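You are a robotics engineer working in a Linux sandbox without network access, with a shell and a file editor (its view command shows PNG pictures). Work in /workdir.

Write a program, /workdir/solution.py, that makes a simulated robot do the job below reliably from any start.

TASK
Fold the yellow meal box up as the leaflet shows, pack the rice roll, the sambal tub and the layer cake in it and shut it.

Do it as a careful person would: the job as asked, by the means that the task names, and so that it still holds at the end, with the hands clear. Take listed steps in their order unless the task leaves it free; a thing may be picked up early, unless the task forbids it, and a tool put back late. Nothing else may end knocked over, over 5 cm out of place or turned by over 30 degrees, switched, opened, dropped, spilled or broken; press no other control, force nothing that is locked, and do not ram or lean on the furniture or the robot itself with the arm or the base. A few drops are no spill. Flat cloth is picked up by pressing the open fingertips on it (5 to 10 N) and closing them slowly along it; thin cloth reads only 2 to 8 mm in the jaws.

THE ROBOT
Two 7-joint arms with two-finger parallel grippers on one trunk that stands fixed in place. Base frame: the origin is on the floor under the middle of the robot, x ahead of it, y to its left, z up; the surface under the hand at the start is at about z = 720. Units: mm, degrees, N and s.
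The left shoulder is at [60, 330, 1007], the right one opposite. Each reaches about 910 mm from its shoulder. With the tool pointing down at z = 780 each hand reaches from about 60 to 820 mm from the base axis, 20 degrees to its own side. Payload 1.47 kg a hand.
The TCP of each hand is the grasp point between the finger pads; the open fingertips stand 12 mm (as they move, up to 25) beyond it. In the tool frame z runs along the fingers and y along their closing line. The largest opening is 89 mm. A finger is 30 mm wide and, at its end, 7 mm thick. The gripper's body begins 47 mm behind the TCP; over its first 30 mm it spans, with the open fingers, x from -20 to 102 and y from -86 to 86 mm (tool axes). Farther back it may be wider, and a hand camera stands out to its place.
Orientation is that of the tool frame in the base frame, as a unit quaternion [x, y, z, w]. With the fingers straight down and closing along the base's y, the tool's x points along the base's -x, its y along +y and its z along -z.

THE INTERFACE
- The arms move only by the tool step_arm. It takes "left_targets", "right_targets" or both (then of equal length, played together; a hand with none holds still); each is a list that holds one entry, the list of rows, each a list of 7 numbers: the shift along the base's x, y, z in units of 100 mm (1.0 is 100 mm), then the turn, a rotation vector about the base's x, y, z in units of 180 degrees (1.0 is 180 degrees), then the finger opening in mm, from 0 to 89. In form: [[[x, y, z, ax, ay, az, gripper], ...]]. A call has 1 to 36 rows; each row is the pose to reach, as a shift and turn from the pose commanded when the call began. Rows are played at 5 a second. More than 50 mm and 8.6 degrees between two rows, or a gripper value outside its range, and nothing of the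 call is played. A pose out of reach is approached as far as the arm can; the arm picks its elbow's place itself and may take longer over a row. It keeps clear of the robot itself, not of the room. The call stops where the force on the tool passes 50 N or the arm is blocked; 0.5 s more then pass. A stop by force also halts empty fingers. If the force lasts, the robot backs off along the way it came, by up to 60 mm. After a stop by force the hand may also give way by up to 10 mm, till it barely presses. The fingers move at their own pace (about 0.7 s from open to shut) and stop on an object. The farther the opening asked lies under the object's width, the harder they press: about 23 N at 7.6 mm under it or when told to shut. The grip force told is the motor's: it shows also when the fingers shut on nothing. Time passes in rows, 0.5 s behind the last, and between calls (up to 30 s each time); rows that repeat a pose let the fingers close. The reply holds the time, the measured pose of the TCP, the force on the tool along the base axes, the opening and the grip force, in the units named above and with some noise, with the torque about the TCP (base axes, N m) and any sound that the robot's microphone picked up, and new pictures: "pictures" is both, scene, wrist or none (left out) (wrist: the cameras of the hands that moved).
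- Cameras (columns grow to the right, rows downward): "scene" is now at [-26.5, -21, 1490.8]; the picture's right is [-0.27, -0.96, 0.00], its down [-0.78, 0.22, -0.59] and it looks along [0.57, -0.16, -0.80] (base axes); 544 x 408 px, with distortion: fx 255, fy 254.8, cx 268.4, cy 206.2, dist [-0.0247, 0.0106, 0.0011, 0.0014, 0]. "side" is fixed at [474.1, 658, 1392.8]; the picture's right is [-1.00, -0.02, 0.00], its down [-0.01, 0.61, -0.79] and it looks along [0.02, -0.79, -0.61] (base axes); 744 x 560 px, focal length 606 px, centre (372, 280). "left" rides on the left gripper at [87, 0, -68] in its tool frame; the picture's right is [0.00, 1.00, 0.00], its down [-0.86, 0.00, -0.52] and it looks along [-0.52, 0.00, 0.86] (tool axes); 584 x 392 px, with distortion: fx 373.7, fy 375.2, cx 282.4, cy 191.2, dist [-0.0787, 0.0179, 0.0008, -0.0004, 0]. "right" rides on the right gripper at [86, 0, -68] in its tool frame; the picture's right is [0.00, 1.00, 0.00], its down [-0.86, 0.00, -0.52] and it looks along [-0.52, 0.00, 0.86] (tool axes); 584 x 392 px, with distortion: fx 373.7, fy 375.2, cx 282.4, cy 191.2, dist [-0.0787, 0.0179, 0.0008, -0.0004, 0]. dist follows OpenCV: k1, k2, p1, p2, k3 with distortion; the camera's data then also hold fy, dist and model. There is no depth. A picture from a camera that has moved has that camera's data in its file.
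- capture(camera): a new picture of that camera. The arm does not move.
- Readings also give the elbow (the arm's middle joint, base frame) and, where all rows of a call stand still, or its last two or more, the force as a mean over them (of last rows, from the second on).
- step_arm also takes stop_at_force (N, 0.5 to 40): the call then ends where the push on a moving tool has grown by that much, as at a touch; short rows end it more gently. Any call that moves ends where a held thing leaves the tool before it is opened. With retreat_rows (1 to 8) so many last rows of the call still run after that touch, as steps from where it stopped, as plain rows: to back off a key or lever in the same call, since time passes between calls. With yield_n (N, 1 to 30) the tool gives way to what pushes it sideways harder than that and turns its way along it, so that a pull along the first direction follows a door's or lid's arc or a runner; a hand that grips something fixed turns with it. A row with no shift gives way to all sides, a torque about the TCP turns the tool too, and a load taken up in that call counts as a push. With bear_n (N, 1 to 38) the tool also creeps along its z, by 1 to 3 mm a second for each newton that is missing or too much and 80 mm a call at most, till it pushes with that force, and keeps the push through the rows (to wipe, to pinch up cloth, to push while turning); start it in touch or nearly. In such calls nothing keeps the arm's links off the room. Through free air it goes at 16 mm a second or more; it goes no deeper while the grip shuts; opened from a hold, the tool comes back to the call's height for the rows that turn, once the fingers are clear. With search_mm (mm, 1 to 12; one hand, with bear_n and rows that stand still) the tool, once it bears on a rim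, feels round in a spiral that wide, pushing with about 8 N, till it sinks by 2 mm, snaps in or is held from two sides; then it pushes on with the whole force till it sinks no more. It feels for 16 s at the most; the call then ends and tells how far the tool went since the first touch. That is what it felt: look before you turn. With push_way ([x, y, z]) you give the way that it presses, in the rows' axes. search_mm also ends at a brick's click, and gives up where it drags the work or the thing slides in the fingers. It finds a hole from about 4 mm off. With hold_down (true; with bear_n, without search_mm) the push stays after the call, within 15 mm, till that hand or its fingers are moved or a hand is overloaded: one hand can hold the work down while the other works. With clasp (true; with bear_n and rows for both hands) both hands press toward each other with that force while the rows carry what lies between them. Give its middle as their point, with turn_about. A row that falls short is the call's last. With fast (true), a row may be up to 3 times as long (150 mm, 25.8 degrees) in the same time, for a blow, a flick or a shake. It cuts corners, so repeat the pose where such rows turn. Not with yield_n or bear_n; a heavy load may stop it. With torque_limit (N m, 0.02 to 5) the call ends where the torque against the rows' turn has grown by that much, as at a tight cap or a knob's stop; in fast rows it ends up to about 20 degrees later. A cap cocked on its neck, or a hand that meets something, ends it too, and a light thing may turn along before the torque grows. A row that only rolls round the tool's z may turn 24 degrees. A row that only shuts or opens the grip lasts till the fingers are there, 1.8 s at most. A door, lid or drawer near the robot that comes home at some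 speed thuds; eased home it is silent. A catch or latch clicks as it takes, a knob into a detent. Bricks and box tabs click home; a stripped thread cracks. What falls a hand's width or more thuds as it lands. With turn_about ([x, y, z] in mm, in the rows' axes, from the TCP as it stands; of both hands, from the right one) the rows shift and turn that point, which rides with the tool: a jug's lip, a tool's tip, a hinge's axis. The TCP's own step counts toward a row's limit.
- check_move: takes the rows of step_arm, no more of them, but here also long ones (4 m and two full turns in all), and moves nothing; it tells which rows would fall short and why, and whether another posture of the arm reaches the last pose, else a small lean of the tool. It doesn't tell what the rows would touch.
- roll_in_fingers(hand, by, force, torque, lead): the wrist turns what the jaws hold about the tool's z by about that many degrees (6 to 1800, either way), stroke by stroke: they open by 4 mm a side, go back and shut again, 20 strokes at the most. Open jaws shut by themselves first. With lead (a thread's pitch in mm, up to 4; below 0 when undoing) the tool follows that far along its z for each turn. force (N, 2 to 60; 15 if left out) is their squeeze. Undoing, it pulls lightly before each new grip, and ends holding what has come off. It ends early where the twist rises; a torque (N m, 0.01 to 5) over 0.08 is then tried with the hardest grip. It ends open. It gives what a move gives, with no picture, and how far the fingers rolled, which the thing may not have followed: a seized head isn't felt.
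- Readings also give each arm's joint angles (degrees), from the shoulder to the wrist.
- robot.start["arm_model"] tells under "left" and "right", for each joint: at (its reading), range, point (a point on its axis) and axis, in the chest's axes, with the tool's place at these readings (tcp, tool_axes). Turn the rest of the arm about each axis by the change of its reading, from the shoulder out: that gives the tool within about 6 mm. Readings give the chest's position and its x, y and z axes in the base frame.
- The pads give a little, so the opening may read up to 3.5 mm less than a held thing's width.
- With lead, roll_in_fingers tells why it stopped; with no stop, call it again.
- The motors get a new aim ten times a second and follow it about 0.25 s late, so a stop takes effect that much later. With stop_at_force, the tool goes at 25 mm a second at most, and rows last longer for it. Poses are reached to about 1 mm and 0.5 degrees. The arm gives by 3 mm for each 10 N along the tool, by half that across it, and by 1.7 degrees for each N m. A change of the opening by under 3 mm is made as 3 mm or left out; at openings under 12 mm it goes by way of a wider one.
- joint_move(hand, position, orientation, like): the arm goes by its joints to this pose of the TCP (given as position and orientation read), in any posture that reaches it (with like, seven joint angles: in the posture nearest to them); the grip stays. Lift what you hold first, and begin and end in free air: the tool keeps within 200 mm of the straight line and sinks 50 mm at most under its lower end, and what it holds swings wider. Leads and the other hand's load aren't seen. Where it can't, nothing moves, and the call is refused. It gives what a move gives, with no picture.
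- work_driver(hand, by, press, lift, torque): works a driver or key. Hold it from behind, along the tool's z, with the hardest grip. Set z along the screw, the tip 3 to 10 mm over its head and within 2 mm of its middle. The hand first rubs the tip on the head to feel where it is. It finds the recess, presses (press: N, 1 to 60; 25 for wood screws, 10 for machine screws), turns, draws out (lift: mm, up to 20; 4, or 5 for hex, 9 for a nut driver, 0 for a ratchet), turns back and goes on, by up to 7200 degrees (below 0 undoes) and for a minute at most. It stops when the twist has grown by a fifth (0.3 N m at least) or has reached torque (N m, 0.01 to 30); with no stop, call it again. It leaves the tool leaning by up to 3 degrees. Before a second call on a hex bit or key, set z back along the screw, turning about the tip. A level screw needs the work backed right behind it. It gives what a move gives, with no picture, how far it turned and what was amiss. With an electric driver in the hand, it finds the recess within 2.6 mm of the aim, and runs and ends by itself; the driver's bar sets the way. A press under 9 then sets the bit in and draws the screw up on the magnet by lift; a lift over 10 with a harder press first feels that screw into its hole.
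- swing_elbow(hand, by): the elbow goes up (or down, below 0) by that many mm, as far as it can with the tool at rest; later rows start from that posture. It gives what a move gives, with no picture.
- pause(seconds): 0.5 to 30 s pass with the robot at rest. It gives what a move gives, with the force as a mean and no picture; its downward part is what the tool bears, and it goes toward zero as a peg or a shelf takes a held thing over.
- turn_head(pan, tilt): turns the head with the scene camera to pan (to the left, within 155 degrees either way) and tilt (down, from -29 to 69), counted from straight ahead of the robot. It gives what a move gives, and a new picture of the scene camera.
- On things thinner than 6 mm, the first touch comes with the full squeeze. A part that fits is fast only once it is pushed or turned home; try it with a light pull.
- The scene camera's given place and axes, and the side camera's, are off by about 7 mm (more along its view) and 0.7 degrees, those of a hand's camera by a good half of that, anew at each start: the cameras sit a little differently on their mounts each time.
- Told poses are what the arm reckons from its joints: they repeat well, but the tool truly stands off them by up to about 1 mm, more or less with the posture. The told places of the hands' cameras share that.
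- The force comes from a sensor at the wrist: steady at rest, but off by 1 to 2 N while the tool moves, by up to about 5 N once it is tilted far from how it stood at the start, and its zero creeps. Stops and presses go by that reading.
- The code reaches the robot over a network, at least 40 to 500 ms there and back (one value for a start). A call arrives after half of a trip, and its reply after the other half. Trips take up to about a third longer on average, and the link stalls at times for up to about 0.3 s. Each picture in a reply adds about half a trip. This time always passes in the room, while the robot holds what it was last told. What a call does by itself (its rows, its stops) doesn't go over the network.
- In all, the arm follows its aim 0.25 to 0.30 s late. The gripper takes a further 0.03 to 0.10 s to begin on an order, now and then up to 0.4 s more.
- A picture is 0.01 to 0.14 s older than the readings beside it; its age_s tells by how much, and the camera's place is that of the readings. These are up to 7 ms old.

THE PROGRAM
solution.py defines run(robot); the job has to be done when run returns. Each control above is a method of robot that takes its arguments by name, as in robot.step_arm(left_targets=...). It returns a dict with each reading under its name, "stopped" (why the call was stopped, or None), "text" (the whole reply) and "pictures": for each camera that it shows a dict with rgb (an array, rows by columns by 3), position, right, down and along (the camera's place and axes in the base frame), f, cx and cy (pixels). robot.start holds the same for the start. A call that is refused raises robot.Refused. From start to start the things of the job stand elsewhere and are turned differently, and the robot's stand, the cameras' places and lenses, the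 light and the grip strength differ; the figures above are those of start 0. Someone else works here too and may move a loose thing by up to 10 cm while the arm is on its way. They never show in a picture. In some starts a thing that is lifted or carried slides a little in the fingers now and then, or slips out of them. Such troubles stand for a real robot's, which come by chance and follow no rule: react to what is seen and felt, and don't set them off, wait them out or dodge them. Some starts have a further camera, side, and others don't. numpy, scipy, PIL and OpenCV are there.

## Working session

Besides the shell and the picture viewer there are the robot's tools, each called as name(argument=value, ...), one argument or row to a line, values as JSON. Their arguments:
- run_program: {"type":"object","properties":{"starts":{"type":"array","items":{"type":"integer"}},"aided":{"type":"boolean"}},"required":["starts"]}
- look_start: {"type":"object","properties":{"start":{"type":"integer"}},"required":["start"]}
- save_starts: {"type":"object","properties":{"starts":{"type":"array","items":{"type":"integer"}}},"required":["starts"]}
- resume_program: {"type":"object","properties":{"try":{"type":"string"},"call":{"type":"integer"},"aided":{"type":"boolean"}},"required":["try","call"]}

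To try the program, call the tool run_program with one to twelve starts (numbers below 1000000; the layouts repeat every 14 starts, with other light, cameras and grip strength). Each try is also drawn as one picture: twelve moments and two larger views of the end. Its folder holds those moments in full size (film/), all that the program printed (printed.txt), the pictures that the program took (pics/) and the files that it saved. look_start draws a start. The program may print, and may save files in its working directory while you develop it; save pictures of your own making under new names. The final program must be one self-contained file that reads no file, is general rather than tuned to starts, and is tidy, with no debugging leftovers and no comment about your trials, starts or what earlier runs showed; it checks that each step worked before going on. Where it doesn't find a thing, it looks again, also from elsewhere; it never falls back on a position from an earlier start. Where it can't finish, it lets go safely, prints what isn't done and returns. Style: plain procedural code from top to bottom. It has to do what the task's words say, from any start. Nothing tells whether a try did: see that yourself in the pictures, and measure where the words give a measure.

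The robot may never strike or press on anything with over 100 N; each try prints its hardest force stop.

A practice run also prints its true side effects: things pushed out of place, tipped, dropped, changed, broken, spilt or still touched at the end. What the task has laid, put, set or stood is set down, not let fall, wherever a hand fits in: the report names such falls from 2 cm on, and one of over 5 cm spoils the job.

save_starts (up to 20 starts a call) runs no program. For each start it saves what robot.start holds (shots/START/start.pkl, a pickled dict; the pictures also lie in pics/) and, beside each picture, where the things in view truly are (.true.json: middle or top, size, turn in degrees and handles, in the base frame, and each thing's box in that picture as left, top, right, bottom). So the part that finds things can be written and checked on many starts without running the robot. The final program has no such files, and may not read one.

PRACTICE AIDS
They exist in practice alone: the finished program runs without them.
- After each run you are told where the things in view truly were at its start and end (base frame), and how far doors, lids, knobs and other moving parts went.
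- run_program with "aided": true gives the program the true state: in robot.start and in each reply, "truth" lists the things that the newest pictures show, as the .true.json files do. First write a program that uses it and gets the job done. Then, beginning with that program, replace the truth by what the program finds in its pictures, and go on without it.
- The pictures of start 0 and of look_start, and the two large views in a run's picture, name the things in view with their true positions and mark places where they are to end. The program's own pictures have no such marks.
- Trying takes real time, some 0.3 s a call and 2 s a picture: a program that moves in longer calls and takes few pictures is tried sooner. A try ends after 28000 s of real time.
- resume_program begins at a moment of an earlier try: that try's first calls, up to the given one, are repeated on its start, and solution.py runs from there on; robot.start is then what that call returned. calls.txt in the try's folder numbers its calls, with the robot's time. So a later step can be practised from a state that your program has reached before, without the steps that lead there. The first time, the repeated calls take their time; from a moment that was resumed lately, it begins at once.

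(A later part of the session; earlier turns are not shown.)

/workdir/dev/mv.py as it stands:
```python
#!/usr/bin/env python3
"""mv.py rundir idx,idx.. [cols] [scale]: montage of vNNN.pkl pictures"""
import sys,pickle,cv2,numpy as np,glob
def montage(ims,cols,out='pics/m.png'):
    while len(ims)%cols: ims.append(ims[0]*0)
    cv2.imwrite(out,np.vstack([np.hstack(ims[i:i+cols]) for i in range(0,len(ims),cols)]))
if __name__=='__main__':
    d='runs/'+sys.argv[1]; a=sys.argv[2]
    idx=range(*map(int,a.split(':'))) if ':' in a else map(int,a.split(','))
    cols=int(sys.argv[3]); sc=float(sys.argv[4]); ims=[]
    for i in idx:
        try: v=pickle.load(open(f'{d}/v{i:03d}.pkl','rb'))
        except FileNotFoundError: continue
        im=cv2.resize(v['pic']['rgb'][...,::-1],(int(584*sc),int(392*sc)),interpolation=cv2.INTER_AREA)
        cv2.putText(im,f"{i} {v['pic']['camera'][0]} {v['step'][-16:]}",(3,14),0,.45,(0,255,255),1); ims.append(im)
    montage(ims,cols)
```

```bash
cd /workdir; cat src/c_steps.py
```

```text
# ---------------------------------------------------------------- folding

WORK_YAW = -14


def work_place():
    """Where both hands reach all round the box: first round its base, then, farther right, round its lid."""
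    return vec(503, min(45, STATE['first y'] + 235) - 105 * STATE['locked'], BOX['origin'][2])


def astray(slack=1.0):
    return np.linalg.norm(work_place() - BOX['origin']) > 10 * slack or abs(WORK_YAW - BOX['yaw']) > 2.5 * slack


def drag_spots():
    """Two places on the blank's middle line, as far apart as they can be while they stay well on the table."""
    def safe(along):
        places = (origin[:2] + along * vec(-sin(yaw), cos(yaw))
                  for origin, yaw in ((BOX['origin'], BOX['yaw']), (work_place(), WORK_YAW)))
        return all(410 < x < 690 and y < STATE['first y'] + 380 for x, y in places)

    return {'left': next(filter(safe, (300, 250, 215, 185, 150)), 105),
            'right': next(filter(safe, (-170, -105, -50)), -20)}


def slide_blank():
    """Slide the blank to its work place with two fingertips, which also tell the table's height."""
    def tips(height):
        return {hand: tip_pose((0, spots[hand], height), down(yaw - BOX['yaw']))
                for hand, yaw in zip(HANDS, (255, 75))}

    def pressed():
        return {hand: pushing(hand, pose, (0, 0, -10)) for hand, pose in tips(CARD).items()}

    for _ in range(10):
        spots = drag_spots()
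        take_places(**tips(HOVER + 40))
        if look('right', 'left') > 25:
            continue
        if STATE['touched'] and not astray():
            return
        if not STATE['touched']:
            go('right', tips(25)['right'])
            if not go('right', tips(-20)['right'], mm=5, stop_at_force=4):
                raise Trouble('the fingers feel no table under the blank')
            BOX['origin'][2] += tip_height('right') - CARD
        origin, yaw = BOX['origin'].copy(), BOX['yaw']
        shift, spin = work_place() - origin, (WORK_YAW - yaw + 180) % 360 - 180
        go_both(*([pose] for pose in tips(12).values()))
        go_both(*([pose] * 2 for pose in pressed().values()), mm=5)
        origin[2] += np.mean([tip_height(hand) for hand in HANDS]) - CARD
        STATE['touched'] = True
        paths = {hand: [] for hand in HANDS}
        # The fingertips creep a little on the card, so they go a little farther than it has to.
        for share in np.linspace(0, 1.1, int(max(np.linalg.norm(shift) / 15, abs(spin) / 4)) + 3):
            BOX.update(origin=origin + shift * share, yaw=yaw + spin * share)
            for hand, pose in pressed().items():
                paths[hand].append(pose)
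        play(paths, stop_at_force=25)
        BOX.update(origin=origin + shift, yaw=yaw + spin)
        go_both(*([raised(AIM[hand], 25)] for hand in HANDS))
    raise Trouble('the blank does not come to its place')


def draw_box():
    """Draw the box to its work place by its locked front wall."""
    def wall(opening):
        return tip_pose((0, -73, 38), down(180), opening)

    for _ in range(6):
        take_places(hover(0, 200, 270, 89, 210), hover(70, -55, 180))
        if look('right', 'left') > 25:
            continue
        if not astray():
            return
        go('right', *[raised(wall(36), 70)] * 4)
        if go('right', wall(36), mm=20, stop_at_force=5):
            raise Trouble('the fingers do not get round the front wall')
        go('right', wall(6))
        BOX.update(origin=work_place(), yaw=WORK_YAW)
        go('right', wall(6), wall(6), mm=15)
        go('right', wall(36))
    raise Trouble('the box does not come along')


def keep_in_place():
    if astray(2.2):
        (draw_box if STATE['locked'] else slide_blank)()


def lay_out_blank():
    find_box()
    STATE.setdefault('first y', BOX['origin'][1])
    slide_blank()


def calibrate_cameras():
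    """See the flat blank from several sides with each hand's camera, to learn how the cameras sit."""
    views = []
    keep_in_place()
    for left, right in (((0, 290, 270, 89, 170), (0, -150, 90, 89, 170)),
                        ((110, 230, 180, 89, 130), (-130, -90, 360, 89, 120)),
                        ((-130, 200, 0, 89, 190), (120, -70, 180, 89, 190))):
        take_places(hover(*left), hover(*right))
        views += [take(hand) for hand in HANDS]
    guess = locate(views, {})
    believe(guess)
    MOUNT.update({key: guess[key] for key in MOUNT})
    STATE['calibrated'] = True


def hold_box(hand, look_pose, point, yaw, force, lean=0, panels=()):
    """Hold the box down with the other hand, and see from the working hand how it and some panels stand."""
    other = HANDS[hand == 'left']
    for _ in range(5):
        keep_in_place()
        take_places(**{hand: hover(*look_pose), other: hover(point[0], point[1] - 320 * sin(lean), yaw, 0)})
        if look(hand, moved={name: BOX['angles'][name] for name in panels}) > 25 or astray(2.2):
            continue
        press(other, (*point, CARD), yaw, force, lean)
        if look(hand) < 8:
            return
    raise Trouble('the box does not lie still')


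def edge_pose(name, along, height, lean=0):
    """The narrow side of the fingers faces a panel's free edge, at a place measured from its hinge."""
    hinge, outward = PANELS[name]['hinge'], PANELS[name]['outward']
    rotation = turn(np.cross(UP, outward), lean) @ down(heading(-outward))
    return tip_pose((*(hinge + outward * along)[:2], height), rotation, x=NARROW)


def crack(hand, name, length, squeeze, angle, lift, seconds=0):
    """Press against the edge of a flat panel and carry it up by friction, so that it stays ajar."""
    outward, holder = PANELS[name]['outward'], STATE['holder'][0]

    def edge(along, height, force):
        return pushing(hand, edge_pose(name, along, height), force, NARROW)

    def raised_edge(by):
        radial, normal = outward * cos(by) + UP * sin(by), UP * cos(by) - outward * sin(by)
        return edge(length * cos(by) + 1.5 * sin(by), floor + length * sin(by) + 1.5 * (1 - cos(by)),
                    normal * lift * min(1, by / 12) - radial * squeeze)

    def push():
        return (reading(hand, 'ft_force') - free) @ box_axes() @ outward

    travel(**{hand: edge_pose(name, length + 8, 8)})
    free = reading(hand, 'ft_force')
    go(hand, *[edge(length + 6, 0, -UP * 3)] * 2, edge(length + 1, 0, -UP * 3), mm=4)
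    floor = max(0, tip_height(hand))
    forces = (2, squeeze / 2, squeeze, squeeze)
    play({hand: [edge(length, floor, -outward * force - UP * 2) for force in forces],
          holder: [holding(outward * force * 0.45) for force in forces]})
    # The arm gives about 1 mm for 2 N, so the push tells where the edge truly is.
    length += np.clip((push() - squeeze) / 2, -3, 1)
    go(hand, *map(raised_edge, [*np.linspace(0, angle, 6), *[angle] * (seconds * 5)]))
    felt, top = push(), length * sin(angle)
    play({hand: [raised_edge(angle * 0.7), edge_pose(name, length - 3, top * 0.4),
                 edge_pose(name, length + 6, top * 0.3), edge_pose(name, length + 8, 3)],
          holder: [holding(outward * force * 0.45) for force in (squeeze, squeeze / 2, 0, 0)]})
    if felt < squeeze / 5:
        raise Trouble(f'the {name} slid off the fingers')


def bend(hand, name, length, angle, radius, seconds):
    """Push a panel that stands ajar up and over to an angle, hold it there and let it spring back."""
    outward = PANELS[name]['outward']

    def arc(by):
        pose = edge_pose(name, radius * cos(by) + 1.5 * sin(by), 1.5 + radius * sin(by) - 1.5 * cos(by),
                         np.clip((by - 90) / 2, 0, 15))
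        return pushing(hand, pose, (UP * cos(by) - outward * sin(by)) * np.interp(by, (135, 150), (4, 9)), NARROW)

    way = [edge_pose(name, length + 8, 2), edge_pose(name, length + 1, 2)]
    for by, force, drop in ((10, 4, 10), (16, 7, 11), (23, 8, 11), (30, 8, 11), (40, 7, 12), (50, 5, 15),
                            (62, 4, 19), (75, 4, 21)):
        pose = edge_pose(name, length * cos(by) + 1.5 * sin(by), max(2, 1.5 + length * sin(by) - drop))
        way.append(pushing(hand, pose, UP - outward * force, NARROW))
    go(hand, *way, mm=6)
    go(hand, *map(arc, np.linspace(min(90, angle - 10), angle, 9)), mm=8)
    pause(seconds)
    clear = 15 if angle > 120 else 45
    go(hand, *map(arc, np.arange(angle, 89, -15)), edge_pose(name, clear, radius),
       edge_pose(name, clear + 10, radius + 30), mm=15)


def fold_up(name, hand, look_pose, holder, angle, seconds, least):
    """Crease a flat panel until it stands at the least angle by itself; holder is the other hand's spot, yaw and lean."""
    length, ears = PANELS[name]['length'], [ear for ear in PANELS if PANELS[ear]['parent'] == name]
    for _ in range(4):
        hold_box(hand, look_pose, holder[:2], holder[2], 28, holder[3], [name, *ears])
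        if BOX['angles'][name] < 6:
            crack(hand, name, length, 16, 30, 4)
        else:
            travel(**{hand: edge_pose(name, length + 8, 8)})
        bend(hand, name, length, angle, length * 0.79, seconds)
        travel(**{hand: hover(*look_pose)})
        look(hand, moved={name: least + 3, **dict.fromkeys(ears, -30)})
        if BOX['angles'][name] >= least:
            return
        angle = min(angle + np.clip((least + 2 - BOX['angles'][name]) / 0.6, 3, 8), 165)
    raise Trouble(f'the {name} springs back')


def fold_ear(hand, name, yaw, squeeze):
    """Push an ear round with the inner finger, then close the jaws over the ear and its side."""
    side, end = np.sign(PANELS[name]['hinge'][:2])

    def pad(inward, beyond, opening=50, height=22, lean=0):
        rotation = turn((0.7 * end, side, 0), lean) @ down(yaw)
        return tip_pose((side * (91.5 - inward), end * (73.3 + beyond), height + lean / 6), rotation, opening,
                        y=-side * np.sign(rotation[0, 1]) * opening / 2)

    # A push high up tips the side over and may jam the ear on the card below it, so the fingertip leads where
    # the arm has the reach for that. The hand leans aslant, as the wrist would flip in line with the forearm.
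    lean, start = 22 * (side < 0), pad(-56, 50, 24)
    travel(**{hand: start})
    if go(hand, *(pad(inward, 50, 24, lean=lean) for inward in (-20, 0)), pad(24, 45, 24, lean=lean),
          pad(37, 32, 36, lean=lean / 2), *[pad(42, 22)] * 2, pad(42, 0), pad(36, -14), pad(30, -20),
          mm=8, stop_at_force=12):
        go(hand, start, mm=15)
        raise Trouble(f'the {name} jams')
    for opening, beyond in ((33, -20), (squeeze, -25)):
        go(hand, *[pad(opening - 2, beyond, opening)] * 2)
    pause(5)
    # On the way out the outer finger sets the side upright again.
    go(hand, *[pad(43 + squeeze / 2, -25, 89)] * 4, *[pad(90.5, -25, 89, 40)] * 3, pad(83, -25, 89, 42), mm=8)
    go(hand, pad(83, -25, 89, 95), mm=20)


def fold_ears(end):
    hand, yaw, sign = ('right', 90, -1) if end == 'front' else ('left', 270, 1)
    look_pose, ears = (0, sign * 150, yaw), [f'right {end} ear', f'left {end} ear']
    hold = hand, look_pose, (0, -sign * 103), 360 - yaw, 15
    hold_box(*hold, panels=ears)
    for name in ears:
        for squeeze in (21, 17, 14):
            if BOX['angles'][name] < 88:
                fold_ear(hand, name, yaw, squeeze)
                travel(**{hand: hover(*look_pose)})
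                if look(hand, moved={name: 91}) > 12:
                    hold_box(*hold)
        if BOX['angles'][name] < 84:
            raise Trouble(f'the {name} springs back')


def lock_front():
    """Raise the front wall, roll the inner wall over the ears and work its tabs into their slots."""
    hand = 'right'

    def pad(y, height, lean, opening, behind=0):
        """The leading finger's pad, or its back, at a place; the other finger follows on the outside."""
        return tip_pose((0, y, height), down(180, lean), opening, y=-opening / 2 - behind)

    def pinch(y, height, lean, opening):
        go(hand, *[(*pad(y, height, lean, opening)[:2], 0)] * 3, mm=6)

    hold_box(hand, (0, -175, 90), (0, 70), 270, 20, lean=-6)
    if BOX['angles']['front wall'] < 6:
        crack(hand, 'front wall', 120, 10, 35, 2.3, seconds=2)
    travel(right=pad(-215, 10, 30, 0, FINGER))
    go(hand, pad(-195, 10, 30, 0, FINGER),
       *[pad(-76.5 - 103 * cos(by) - 1.5 * sin(by), 1.5 + 103 * sin(by), 30, 0, FINGER)
         for by in (8, 15, 22, 30, 40, 50, 60, 70, 80)], mm=12)
    go(hand, *[pad(-92, 104, 25, 54, FINGER)] * 2, pad(-78, 106, 25, 54, FINGER), mm=12)
    go(hand, *[pad(-74 + 46 * sin(by), 63 + 44 * cos(by), 25 - by / 9, 54, FINGER) for by in range(15, 91, 15)], mm=8)
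    pause(4)
    for opening, height, lean in ((54, 62, 18), (53, 51, 18), (49, 40, 16), (40, 27, 12), (32, 20, 6), (26, 16, 0)):
        go(hand, *[pad(-78.5 + opening * cos(lean), height, lean, opening)] * 3, mm=6)
    for opening, height, lean in ((23, 16, 0), (20, 17, 3), (18, 18, 6), (15, 19, 8), (10, 17, 0)):
        pinch(opening - 78.5, height, lean, opening)
    # Rocking the pinch lifts the tabs off the base and then pushes the wall's foot over the slots.
    for _ in range(4):
        for opening, height, lean in ((11, 17, -2), (11, 17, -4), (12, 17, -6), (13, 17, -8), (11, 16, -2), (10, 14, 0)):
            pinch(-68.5, height, lean, opening)
        if STATE['clicks'] >= 2:
            break
        for opening, height, lean in ((11, 18, 4), (12, 19, 8), (10, 17, 0)):
            pinch(opening - 78.5, height, lean, opening)
    go(hand, *[pad(-53, 20, 0, 40)] * 3, pad(-53, 100, 0, 40), mm=20)
    BOX['angles'].update(dict.fromkeys(('front wall', 'wall top', 'inner wall'), 90))
    if STATE['clicks'] < 2:
        raise Trouble('the tabs did not click into their slots')
    take_places(hover(0, 120, 270), hover(0, -120, 90))
    look('left', 'right')
    press(hand, (0, -73, 61), 90, 25)
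    pause(5)
    STATE['locked'] = True


def under_lid(angle, radius, offset, lean):
    """The back of the left fingertips on a circle round the back wall's crease."""
    point = (0, 76.5 + radius * cos(angle) - offset * sin(angle), 1.5 + radius * sin(angle) + offset * cos(angle))
    return tip_pose(point, down(180, -lean), y=FINGER)


def raise_back_wall():
    """Lift the lid under its flap until the back wall stands, and let it sink back to stand open."""
    hold_box('left', (125, 235, 180, 89, 170), (0, -25), 90, 20, panels=['back wall'])
    travel(height=200, left=under_lid(0, 260, 11, 38))
    go('left', under_lid(0, 211, 11, 38), mm=12)
    go('left', *[under_lid(by, 211, 11, 38) for by in range(3, 98, 4)], mm=15)
    pause(4)
    go('left', *[under_lid(by, 211, 11, 38) for by in range(85, 24, -10)], under_lid(12, 235, 0, 45),
       under_lid(12, 300, 0, 45), mm=20)
    travel(height=220, left=hover(125, 190, 180, 89, 200))
    pause(8)
    look('left', moved={'back wall': 25, 'lid': 0})
    if BOX['angles']['back wall'] < 17:
        raise Trouble('the back wall falls flat again')


# ---------------------------------------------------------------- packing and shutting

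def look_into_box():
    """See the box and what lies in it from above."""
    travel(height=HOVER + 20, right=hover(0, -15, 90, 89, 190))
    view = take('right')
    believe(locate([view], {}))
    return foods_in(view)


def find_food(name):
    """Look for a food beside the box, then in it, then from other sides."""
    level = BOX['origin'][2] + 290
    for pose in ((vec(540, -250, level), down(270), 89), None, hover(110, -130, 180, 89, 220),
                 (vec(600, -330, level), down(220), 89), (vec(450, -330, level), down(320), 89)):
        if pose:
            travel(height=200, right=pose)
        found = foods_in(take('right')) if pose else look_into_box()
        if name in found:
            return
    raise Trouble(f'the {name} is nowhere to be seen')


def room_for_fingers(name, yaw, opening):
    """The least gap between the fingers, set round a food, and the box's walls or the other foods."""
    things = [rim_places((np.zeros(3),), panel_frames(belief()))[0]]
    for other, (place, turned) in SEEN.items():
        if other != name:
            grid = [(x * FOODS[other]['length'], y * FOODS[other]['width'], 25)
                    for x in np.linspace(-0.5, 0.5, 9) for y in (-0.5, 0, 0.5)]
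            things.append(place + grid @ turn(UP, turned).T)
    x, y, z = ((np.concatenate(things) - SEEN[name][0]) @ turn(UP, yaw)).T
    return np.maximum(abs(x) - 15, abs(y) - opening / 2 - FINGER - 0.33 * z)[z > 10].min()


def grasp_of(name):
    """The pose that takes a food across its width, with room for the fingers and the camera off the wall."""
    food, (place, turned) = FOODS[name], SEEN[name]
    yaws = np.arange(60, 330, 15) if food['length'] == food['width'] else turned % 180 + vec(0, 180)

    def merit(choice):
        yaw, opening = choice
        camera_off_wall = place[1] > -330 or 135 <= yaw <= 315
        return min(room_for_fingers(name, yaw, opening), 10) + opening / 2 + 50 * camera_off_wall - abs(yaw - 100) / 100

    yaw, opening = max(((yaw, food['width'] + spare) for yaw in yaws for spare in (10, 16, 24) if yaw > 40), key=merit)
    if room_for_fingers(name, yaw, opening) < -4:
        raise Trouble(f'the fingers have no room round the {name}')
    return place + UP * (food['height'] + 1 + finger_reach(food['width'] - food['squeeze'])), down(yaw), opening


def come_over(name):
    """Come down to just over a food, seeing on the way that it is still there; gives the pose that takes it."""
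    hidden = False
    for back in (0, 0, 45, -35, 20, 0):
        grasp, before = grasp_of(name), SEEN[name][0]
        travel(height=HOVER + 20, right=(grasp[0] + UP * 95 + grasp[1][:, 0] * back, *grasp[1:]))
        if name not in foods_in(take('right')) or np.linalg.norm(SEEN[name][0] - before) > 12:
            continue
        grasp, before = grasp_of(name), SEEN[name][0]
        travel(right=raised(grasp, 60))
        go('right', raised(grasp, 35))
        # From so low a wall of the box may hide it, which a second look from above tells.
        shows = name in foods_in(take('right'))
        if np.linalg.norm(SEEN[name][0] - before) < 6 and (shows or hidden):
            return grasp
        hidden = not shows
    raise Trouble(f'the {name} does not show from near by')


def pick_up(name):
    """Close on a food gently and no farther than it needs, and lift it a little."""
    food, grasp = FOODS[name], come_over(name)
    if go('right', grasp, mm=10, stop_at_force=4) and AIM['right'][0][2] > grasp[0][2] + 12:
        raise Trouble(f'the fingers met something over the {name}')
    for spare in (5, 0.5, -food['squeeze']):
        grip('right', food['width'] + spare)
    first = reading('right', 'grip_force')
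    pause(0.5)
    if max(first, reading('right', 'grip_force')) < 0.6:
        raise Slipped('the fingers missed it')
    STATE['carrying'] = name
    go('right', raised(AIM['right'], 20), mm=5)


def put_in(name):
    """Carry a food over the front wall and set it down on the base."""
    food, opening = FOODS[name], AIM['right'][2]
    x, y = food['place']
    height = food['height'] + 76 + finger_reach(opening)
    before_box = max(-190, ((AIM['right'][0] - BOX['origin']) @ box_axes())[1])
    travel(height=height, right=tip_pose((x, before_box, food['height'] + 76), down(90), opening))
    look('left', moved={'back wall': BOX['angles']['back wall']})
    goal = tip_pose((x, y, CARD + food['height'] + 0.5), down(90), opening)
    travel(height=height, right=raised(goal, 15))
    go('right', goal, mm=4)
    STATE['carrying'] = None
    grip('right', food['width'] + 8)
    go('right', raised(AIM['right'], 80), mm=15)


def lies_packed(name):
    x, y, _ = (SEEN[name][0] - BOX['origin']) @ box_axes()
    askew = 0 if name == 'sambal tub' else abs((SEEN[name][1] - BOX['yaw']) % 180 - 90)
    return np.hypot(x - FOODS[name]['place'][0], y - FOODS[name]['place'][1]) < 10 and askew < 15


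def pack(name):
    """Bring a food to its place in the box, picking it up again wherever it gets to."""
    lift_hands()
    travel(left=hover(0, 220, 270, 89, 230))
    find_food(name)
    for _ in range(5):
        try:
            pick_up(name)
            put_in(name)
        except Slipped as why:
            print(f'Taking the {name}: {why}')
            STATE['carrying'] = None
            grip('right', FOODS[name]['width'] + 10)
        else:
            if name in look_into_box() and lies_packed(name):
                return
        find_food(name)
    raise Trouble(f'the {name} does not stay in its place')


def shut_lid():
    """Swing the lid over with the left hand, tuck its flap in with the right and press it home."""
    def on_lid(angle, along, opening):
        point = (0, 76.5 - along * sin(angle) + 1.5 * cos(angle), 59.6 + along * cos(angle) + 1.5 * sin(angle))
        return tip_pose(point, down(180, -38), opening, y=opening / 2 + FINGER)

    def astride(lean, forward=0, downward=0):
        """One finger behind the back wall, the other on the lid."""
        return pushing('left', tip_pose((0, 78, 50), down(180, -lean), 89, y=-44.5), (0, -forward, -downward))

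    def ahead(y, height, lean=0, force=0):
        return pushing('right', tip_pose((0, y, height), down(90, lean), x=NARROW), (0, force, 0), NARROW)

    for _ in range(3):
        keep_in_place()
        take_places(hover(0, 280, 180, 0, 230), hover(0, -60, 90, 89, 170))
        if look('right') < 25 and not astray(2.2):
            break
    travel(height=220, left=under_lid(12, 300, 0, 55), right=ahead(-88, 30, 30))
    go_both([under_lid(14, 230, 0, 55), under_lid(16, 180, 0, 55)], [ahead(-78.5, 30, 30)], mm=20)
    go('left', *[under_lid(by, 180, 0, np.interp(by, (40, 80), (55, 38))) for by in range(20, 101, 5)], mm=15)
    for angle, along, opening in ((20, 110, 30), (30, 100, 60), (40, 92, 89), (48, 88, 89), (56, 85, 89)):
        go('left', on_lid(angle, along, opening), mm=8)
    go('left', astride(31), mm=5)
    go('right', ahead(-115, 40, 15), ahead(-118, 95), ahead(-100, 95))
    # The fingers sink along with the flap's edge, which would jam if it had to slide on them.
    for angle, force in ((115, 2), (123, 4), (133, 4), (143, 4), (153, 3), (163, 3), (169, 3)):
        edge_y, edge_z = -50.9 - 51 * sin(angle), 124.5 + 51 * cos(angle)
        go_both([astride(31, force)], [ahead(edge_y, max(66, edge_z - 12), force=force)], mm=3)
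    for lean, y in ((28, -62), (25, -63), (22, -65)):
        go_both([astride(lean, 3, 3)], [ahead(y, 66, force=3)], mm=2)
    go_both([astride(21, 2, 3)], [ahead(-90, 68), ahead(-115, 80, 10), ahead(-100, 30, 30), ahead(-78.5, 30, 30)])
    go('left', *[astride(lean, 2, 4) for lean in np.linspace(20, 6, 10)])
    pause(6)
    go_both([raised(astride(6), 25)], [ahead(-95, 35, 30)], mm=5)
    BOX['angles'].update({'back wall': 88, 'lid': 92, 'lid flap': 87})
    take_places(hover(0, 260, 270), hover(130, -20, 180))
    pause(3)
    look('right', moved={'lid': 92})
    if BOX['angles']['lid'] < 86:
        raise Trouble('the lid stands ajar')


STEPS = (
    ('lay out the blank', lay_out_blank),
    ('calibrate the cameras', calibrate_cameras),
    ('fold up the left side', fold_up, 'left side', 'left', (-140, 0, 0), (55, 0, 180, 0), 154, 7, 88),
    ('fold up the right side', fold_up, 'right side', 'right', (140, 0, 180), (-50, 0, 0, 0), 154, 7, 88),
    ('fold in the front ears', fold_ears, 'front'),
    ('fold in the back ears', fold_ears, 'back'),
    ('fold and lock the front wall', lock_front),
    ('draw the box over', draw_box),
    ('crease the left wing', fold_up, 'left lid wing', 'left', (-120, 224, 0), (35, 222, 180, 30), 158, 5, 90),
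    ('crease the right wing', fold_up, 'right lid wing', 'left', (120, 224, 180), (-30, 222, 360, 30), 158, 5, 90),
    ('crease the flap', fold_up, 'lid flap', 'left', (120, 265, 180), (0, 215, 360, 30), 92, 3, 42),
    ('raise the back wall', raise_back_wall),
    ('pack the rice roll', pack, 'rice roll'),
    ('pack the sambal tub', pack, 'sambal tub'),
    ('pack the layer cake', pack, 'layer cake'),
    ('shut the lid', shut_lid),
)


def let_go():
    """Set down what is carried, open the fingers on what they hold, and take both hands up."""
    try:
        if name := STATE['carrying']:
            STATE['carrying'] = None
            go('right', raised(AIM['right'], CARD + FOODS[name]['height'] - tip_height('right')), stop_at_force=2)
        if 2 < reading('right', 'grip_width') < 75:
            grip('right', reading('right', 'grip_width') + 10)
        lift_hands()
    except (Trouble, STATE['robot'].Refused) as why:
        print('The hands could not be taken clear:', why)


def attempt(what, step, *arguments):
    """Try a step up to three times, finding the box anew after a failure; tells whether it worked."""
    for again in range(3):
        try:
            if again:
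                find_box()
            step(*arguments)
            return True
        except (Trouble, STATE['robot'].Refused) as why:
            print(f'Trying to {what}: {why}')
            let_go()
    return False


def begin(robot):
    STATE.update(robot=robot, reply=robot.start, clicks=0, holder=None, carrying=None,
                 touched=False, calibrated=False, locked=False)
    BOX.update(origin=vec(520, 0, 720), yaw=0.0, angles=dict.fromkeys(PANELS, 0.0))
    for hand in HANDS:
        AIM[hand] = (*measured(hand), min(89.0, float(reading(hand, 'grip_width'))))
        keep_elbow_up(hand)


def run(robot):
    begin(robot)
    for number, step in enumerate(STEPS):
        if not attempt(*step):
            print('Not done:', ', '.join(what for what, *_ in STEPS[number:]))
            return
    print('The box is folded, packed and shut.')
```

```bash
cd /workdir; cat src/d_aid.py; echo -----; cat dev/x0.py; echo -----; cat dev/x3.py; echo ----; cat dev/vt.py; echo; ls runs | tail -30; ls runs/065_start42
```

```text
# ---- development aid: tracing
import copy, pickle, sys, time
TRUTH={}; DATA=[]; CUR=['']; CALLS=[0]; MINF=[None]
AB={'left side':'Ls','right side':'Rs','left front ear':'Lfe','right front ear':'Rfe','left back ear':'Lbe','right back ear':'Rbe','front wall':'F','wall top':'T','inner wall':'I','back wall':'B','lid':'Lid','left lid wing':'Lw','right lid wing':'Rw','lid flap':'Fl'}
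def upd(r):
    CALLS[0]+=1; t=r.get('truth') or []
    for x in (t['things'] if isinstance(t,dict) else t): TRUTH[x['name'].replace('yellow meal box','').strip() or 'box']=x
def tru():
    if 'box' not in TRUTH: return ''
    b=TRUTH['box']; d=box_axes().T@(vec(*b['centre'])-BOX['origin'])
    return ' '.join(f"{v}={TRUTH[k]['now']:.0f}" for k,v in AB.items() if k in TRUTH and abs(TRUTH[k]['now'])>.5)+f" box={np.round(d).astype(int).tolist()},{b['yaw']-BOX['yaw']:.1f},{b['tilt']}"
_note=note
def note(reply):
    _note(reply); upd(reply); f=sys._getframe(1); names=[]
    while f and f.f_code.co_name!='run':
        if f.f_code.co_name not in ('play','go','go_both','traced','note'): names.append(f.f_code.co_name)
        f=f.f_back
    s=f"{CALLS[0]} {reply['time_s']:.0f}s {'<'.join(names[:2])}"
    for h in HANDS:
        p,R=measured(h); p=box_axes().T@(p+R[:,2]*finger_reach(reading(h,'grip_width'))-BOX['origin'])
        s+=f" {h[0]}{np.round(p).astype(int).tolist()}F{np.round(box_axes().T@reading(h,'ft_force')).astype(int).tolist()}g{reading(h,'grip_width'):.0f}/{reading(h,'grip_force'):.0f}".replace(', ',',')
    ex=' '.join(l for l in reply['text'].splitlines() if 'heard' in l or 'reach' in l)+' '+(reply['stopped'] or '')[:90]
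    open('trace.txt','a').write(s+' '+tru()+' '+ex+'\n')
    open('q.txt','a').write(f"{CALLS[0]} "+' '.join(str(reply[h+k]) for h in HANDS for k in ('_joint angles','_elbow'))+'\n')
    return reply
def _wrap(what,fn):
    def traced(*a):
        CUR[0]=what; open('trace.txt','a').write('== '+what+'\n')
        try: return fn(*a)
        finally:
            open('log.txt','a').write(f"{CALLS[0]} {what[-18:]}: {tru()}\n"); pickle.dump((dict(AIM),copy.deepcopy(BOX),MOUNT,SEEN,{k:v for k,v in STATE.items() if k not in ('robot','reply')}),open(f'state{CALLS[0]}.pkl','wb'))
    return traced
STEPS=tuple((s[0],_wrap(s[0],s[1]),*s[2:]) for s in STEPS)
def take(camera):
    r=STATE['robot'].capture(camera=camera); upd(r); p=dict(r['pictures'][camera]); p['camera']=camera; DATA.append(0)
    pickle.dump(dict(pic=p,truth=copy.deepcopy(TRUTH),box=copy.deepcopy(BOX),mount=dict(MOUNT),step=CUR[0],tool=measured(camera) if camera in HANDS else None,n=CALLS[0]),open(f'v{len(DATA):03d}.pkl','wb'))
    return view_of(camera,p)
_locate=locate
def locate(views,moved):
    t=time.process_time(); s=f"v{len(DATA)} {CUR[0][-14:]}"
    try:
        g=_locate(views,moved); met,due=edge_count(views,g,3); s+=f" sup{100*met//max(due,1)}/{due} sh{np.hypot(g['x']-BOX['origin'][0],g['y']-BOX['origin'][1]):.0f}"
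        if 'box' in TRUTH:
            b=TRUTH['box']; d=turn(UP,-b['yaw'])@vec(g['x']-b['centre'][0],g['y']-b['centre'][1],0); s+=f" e{d[0]:.1f},{d[1]:.1f},{g['yaw']-b['yaw']:.1f}"
        s+=''.join(f" {AB[n]}={g[n]:.0f}"+(f"({TRUTH[n]['now']:.0f})" if n in TRUTH else '') for n in moved); return g
    except Trouble: s+=' LOST'; raise
    finally: open('looks.txt','a').write(s+f" {time.process_time()-t:.1f}s\n")
_run=run
def run(robot):
    upd(robot.start); CALLS[0]=0; _run(robot)
-----

def restore(robot,path):
    upd(robot.start); CALLS[0]=0
    a,b,m,s,st=pickle.load(open('/workdir/runs/'+path,'rb')); AIM.update(a); BOX.update(b); MOUNT.update(m); SEEN.update(s); STATE.update(st,robot=robot,reply=robot.start); STATE.setdefault('locked',BOX['angles']['inner wall']>80)
def steps(a,b):
    for step in STEPS[a:b]:
        if not attempt(*step): print('FAILED',step[0]); return
-----

# dev: shove the box by ~9 cm before some steps, and drop each food once
RNG=[None]
def shove():
    global work_place, WORK_YAW
    a=RNG[0].uniform(0,360); d=vec(70*cos(a)+10,90*sin(a)*(0.5 if STATE['locked'] else 1),0); keep=copy.deepcopy(BOX); wp,wy=work_place,WORK_YAW
    work_place=lambda: wp()+d; WORK_YAW=wy+RNG[0].uniform(-12,12); print('shove',np.round(d),round(WORK_YAW-wy))
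    try: (draw_box if STATE['locked'] else slide_blank)()
    except Trouble as e: print('shove trouble',e); let_go()
    work_place,WORK_YAW=wp,wy; BOX.update(origin=keep['origin'],yaw=keep['yaw'])
_travel=travel; DROPPED={}
def travel(height=115,**goals):
    name=STATE['carrying']
    if name and DROPPED.setdefault(name,RNG[0].integers(0,2))>=0:
        DROPPED[name]-=1
        if DROPPED[name]<0:
            level=BOX['origin'][2]+height; start,end=(raised(p,max(0,level-p[0][2])) for p in (AIM['right'],goals['right']))
            path=line(AIM['right'],start)+swing('right',start,end); k=RNG[0].integers(1,len(path)+1)
            path=path[:k]+[(p[0],p[1],p[2]+12) for p in (path+path[-1:]*2)[k:k+2]]
            play({'right':path}); print('drop',name,np.round((AIM['right'][0]-BOX['origin'])@box_axes())); raise Slipped('dev')
    _travel(height,**goals)
def run(robot):
    upd(robot.start); CALLS[0]=0; begin(robot); RNG[0]=np.random.default_rng(int(abs(robot.start['left_position'][0])*10))
    at={RNG[0].choice([3,4,5,6]),RNG[0].choice([9,10,11]),RNG[0].choice([13,14,15])}
    for n,step in enumerate(STEPS):
        if n in at: print('before',step[0]); shove()
        if not attempt(*step): print('FAILED',step[0]); return
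    print('done')
----
import pickle,glob,sys,time
sys.path.insert(0,'dev')
from mv import montage
for f in ('a_motion','b1_box','b2_look','b3_food'):
    try: exec(open(f'src/{f}.py').read())
    except FileNotFoundError: pass
def load(run): return [pickle.load(open(f,'rb')) for f in sorted(glob.glob(f'runs/{run}/v*.pkl'))]
def true_guess(v):
    T=v['truth']; b=T['box']; g={'x':b['centre'][0],'y':b['centre'][1],'yaw':b['yaw'],**{n:T[n]['now'] if n in T else 0. for n in PANELS},**MOUNT}
    return g
def overlay(view,g,sc=1,left_out=()):
    im=cv2.resize(np.uint8(view['rgb'][...,::-1].clip(0,255)),None,fx=sc,fy=sc,interpolation=cv2.INTER_CUBIC if sc>1 else cv2.INTER_AREA)
    try: n,p,w,off,found=find_edges(view,g,3,left_out)
    except Trouble: return im
    for q,o,f in zip(p,off,found):
        cv2.circle(im,tuple(np.int32(((q+.5)*sc-.5)*8).tolist()),8,(255,0,0) if f and abs(o)<1.5 else (0,0,255),-1,cv2.LINE_AA,3)
    return im
BOX.update(origin=vec(520,0,720),yaw=0.,angles=dict.fromkeys(PANELS,0.))
CAL={(h,a):(4 if a<3 else .4) for h in HANDS for a in range(6)}
def calib(V):
    for k in MOUNT: MOUNT[k]=0.
    C=[v for v in V if v['step'].startswith('calib')]; T=true_guess(C[-1]); STATE['calibrated']=False
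    BOX.update(origin=vec(T['x'],T['y'],720),yaw=T['yaw'],angles=dict.fromkeys(PANELS,0.))
    g=locate([vw(v) for v in C],{}); MOUNT.update({k:g[k] for k in MOUNT}); STATE['calibrated']=True
def vw(v): return view_of(v['pic']['camera'],v['pic'])

056_start13
057_start13
058_start16
058_start19
058_start23
058_start27
059_start12
059_start2
059_start23
059_start5
060_start28
060_start29
060_start32
060_start33
060_start35
060_start37
060_start39
060_start40
061_start28
062_start28
063_start28
064_start28
065_start42
065_start44
065_start45
065_start48
065_start50
065_start53
065_start54
065_start55
calls.txt
film
film.png
log.txt
looks.txt
pics
printed.txt
q.txt
solution.py
state141.pkl
state171.pkl
state20.pkl
state232.pkl
state250.pkl
state269.pkl
state291.pkl
state314.pkl
state332.pkl
state362.pkl
state386.pkl
state40.pkl
state409.pkl
state445.pkl
state60.pkl
state81.pkl
state94.pkl
trace.txt
v001.pkl
v002.pkl
v003.pkl
v004.pkl
v005.pkl
v006.pkl
v007.pkl
v008.pkl
v009.pkl
v010.pkl
v011.pkl
v012.pkl
v013.pkl
v014.pkl
v015.pkl
v016.pkl
v017.pkl
v018.pkl
v019.pkl
v020.pkl
v021.pkl
v022.pkl
v023.pkl
v024.pkl
v025.pkl
v026.pkl
v027.pkl
v028.pkl
v029.pkl
v030.pkl
v031.pkl
v032.pkl
v033.pkl
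v034.pkl
v035.pkl
v036.pkl
v037.pkl
v038.pkl
v039.pkl
v040.pkl
v041.pkl
v042.pkl
v043.pkl
v044.pkl
v045.pkl
v046.pkl
v047.pkl
v048.pkl
v049.pkl
v050.pkl
v051.pkl
v052.pkl
v053.pkl
v054.pkl
v055.pkl
v056.pkl
v057.pkl
v058.pkl
v059.pkl
v060.pkl
v061.pkl
v062.pkl
v063.pkl
v064.pkl
v065.pkl
v066.pkl
v067.pkl
v068.pkl
v069.pkl
v070.pkl
v071.pkl
```

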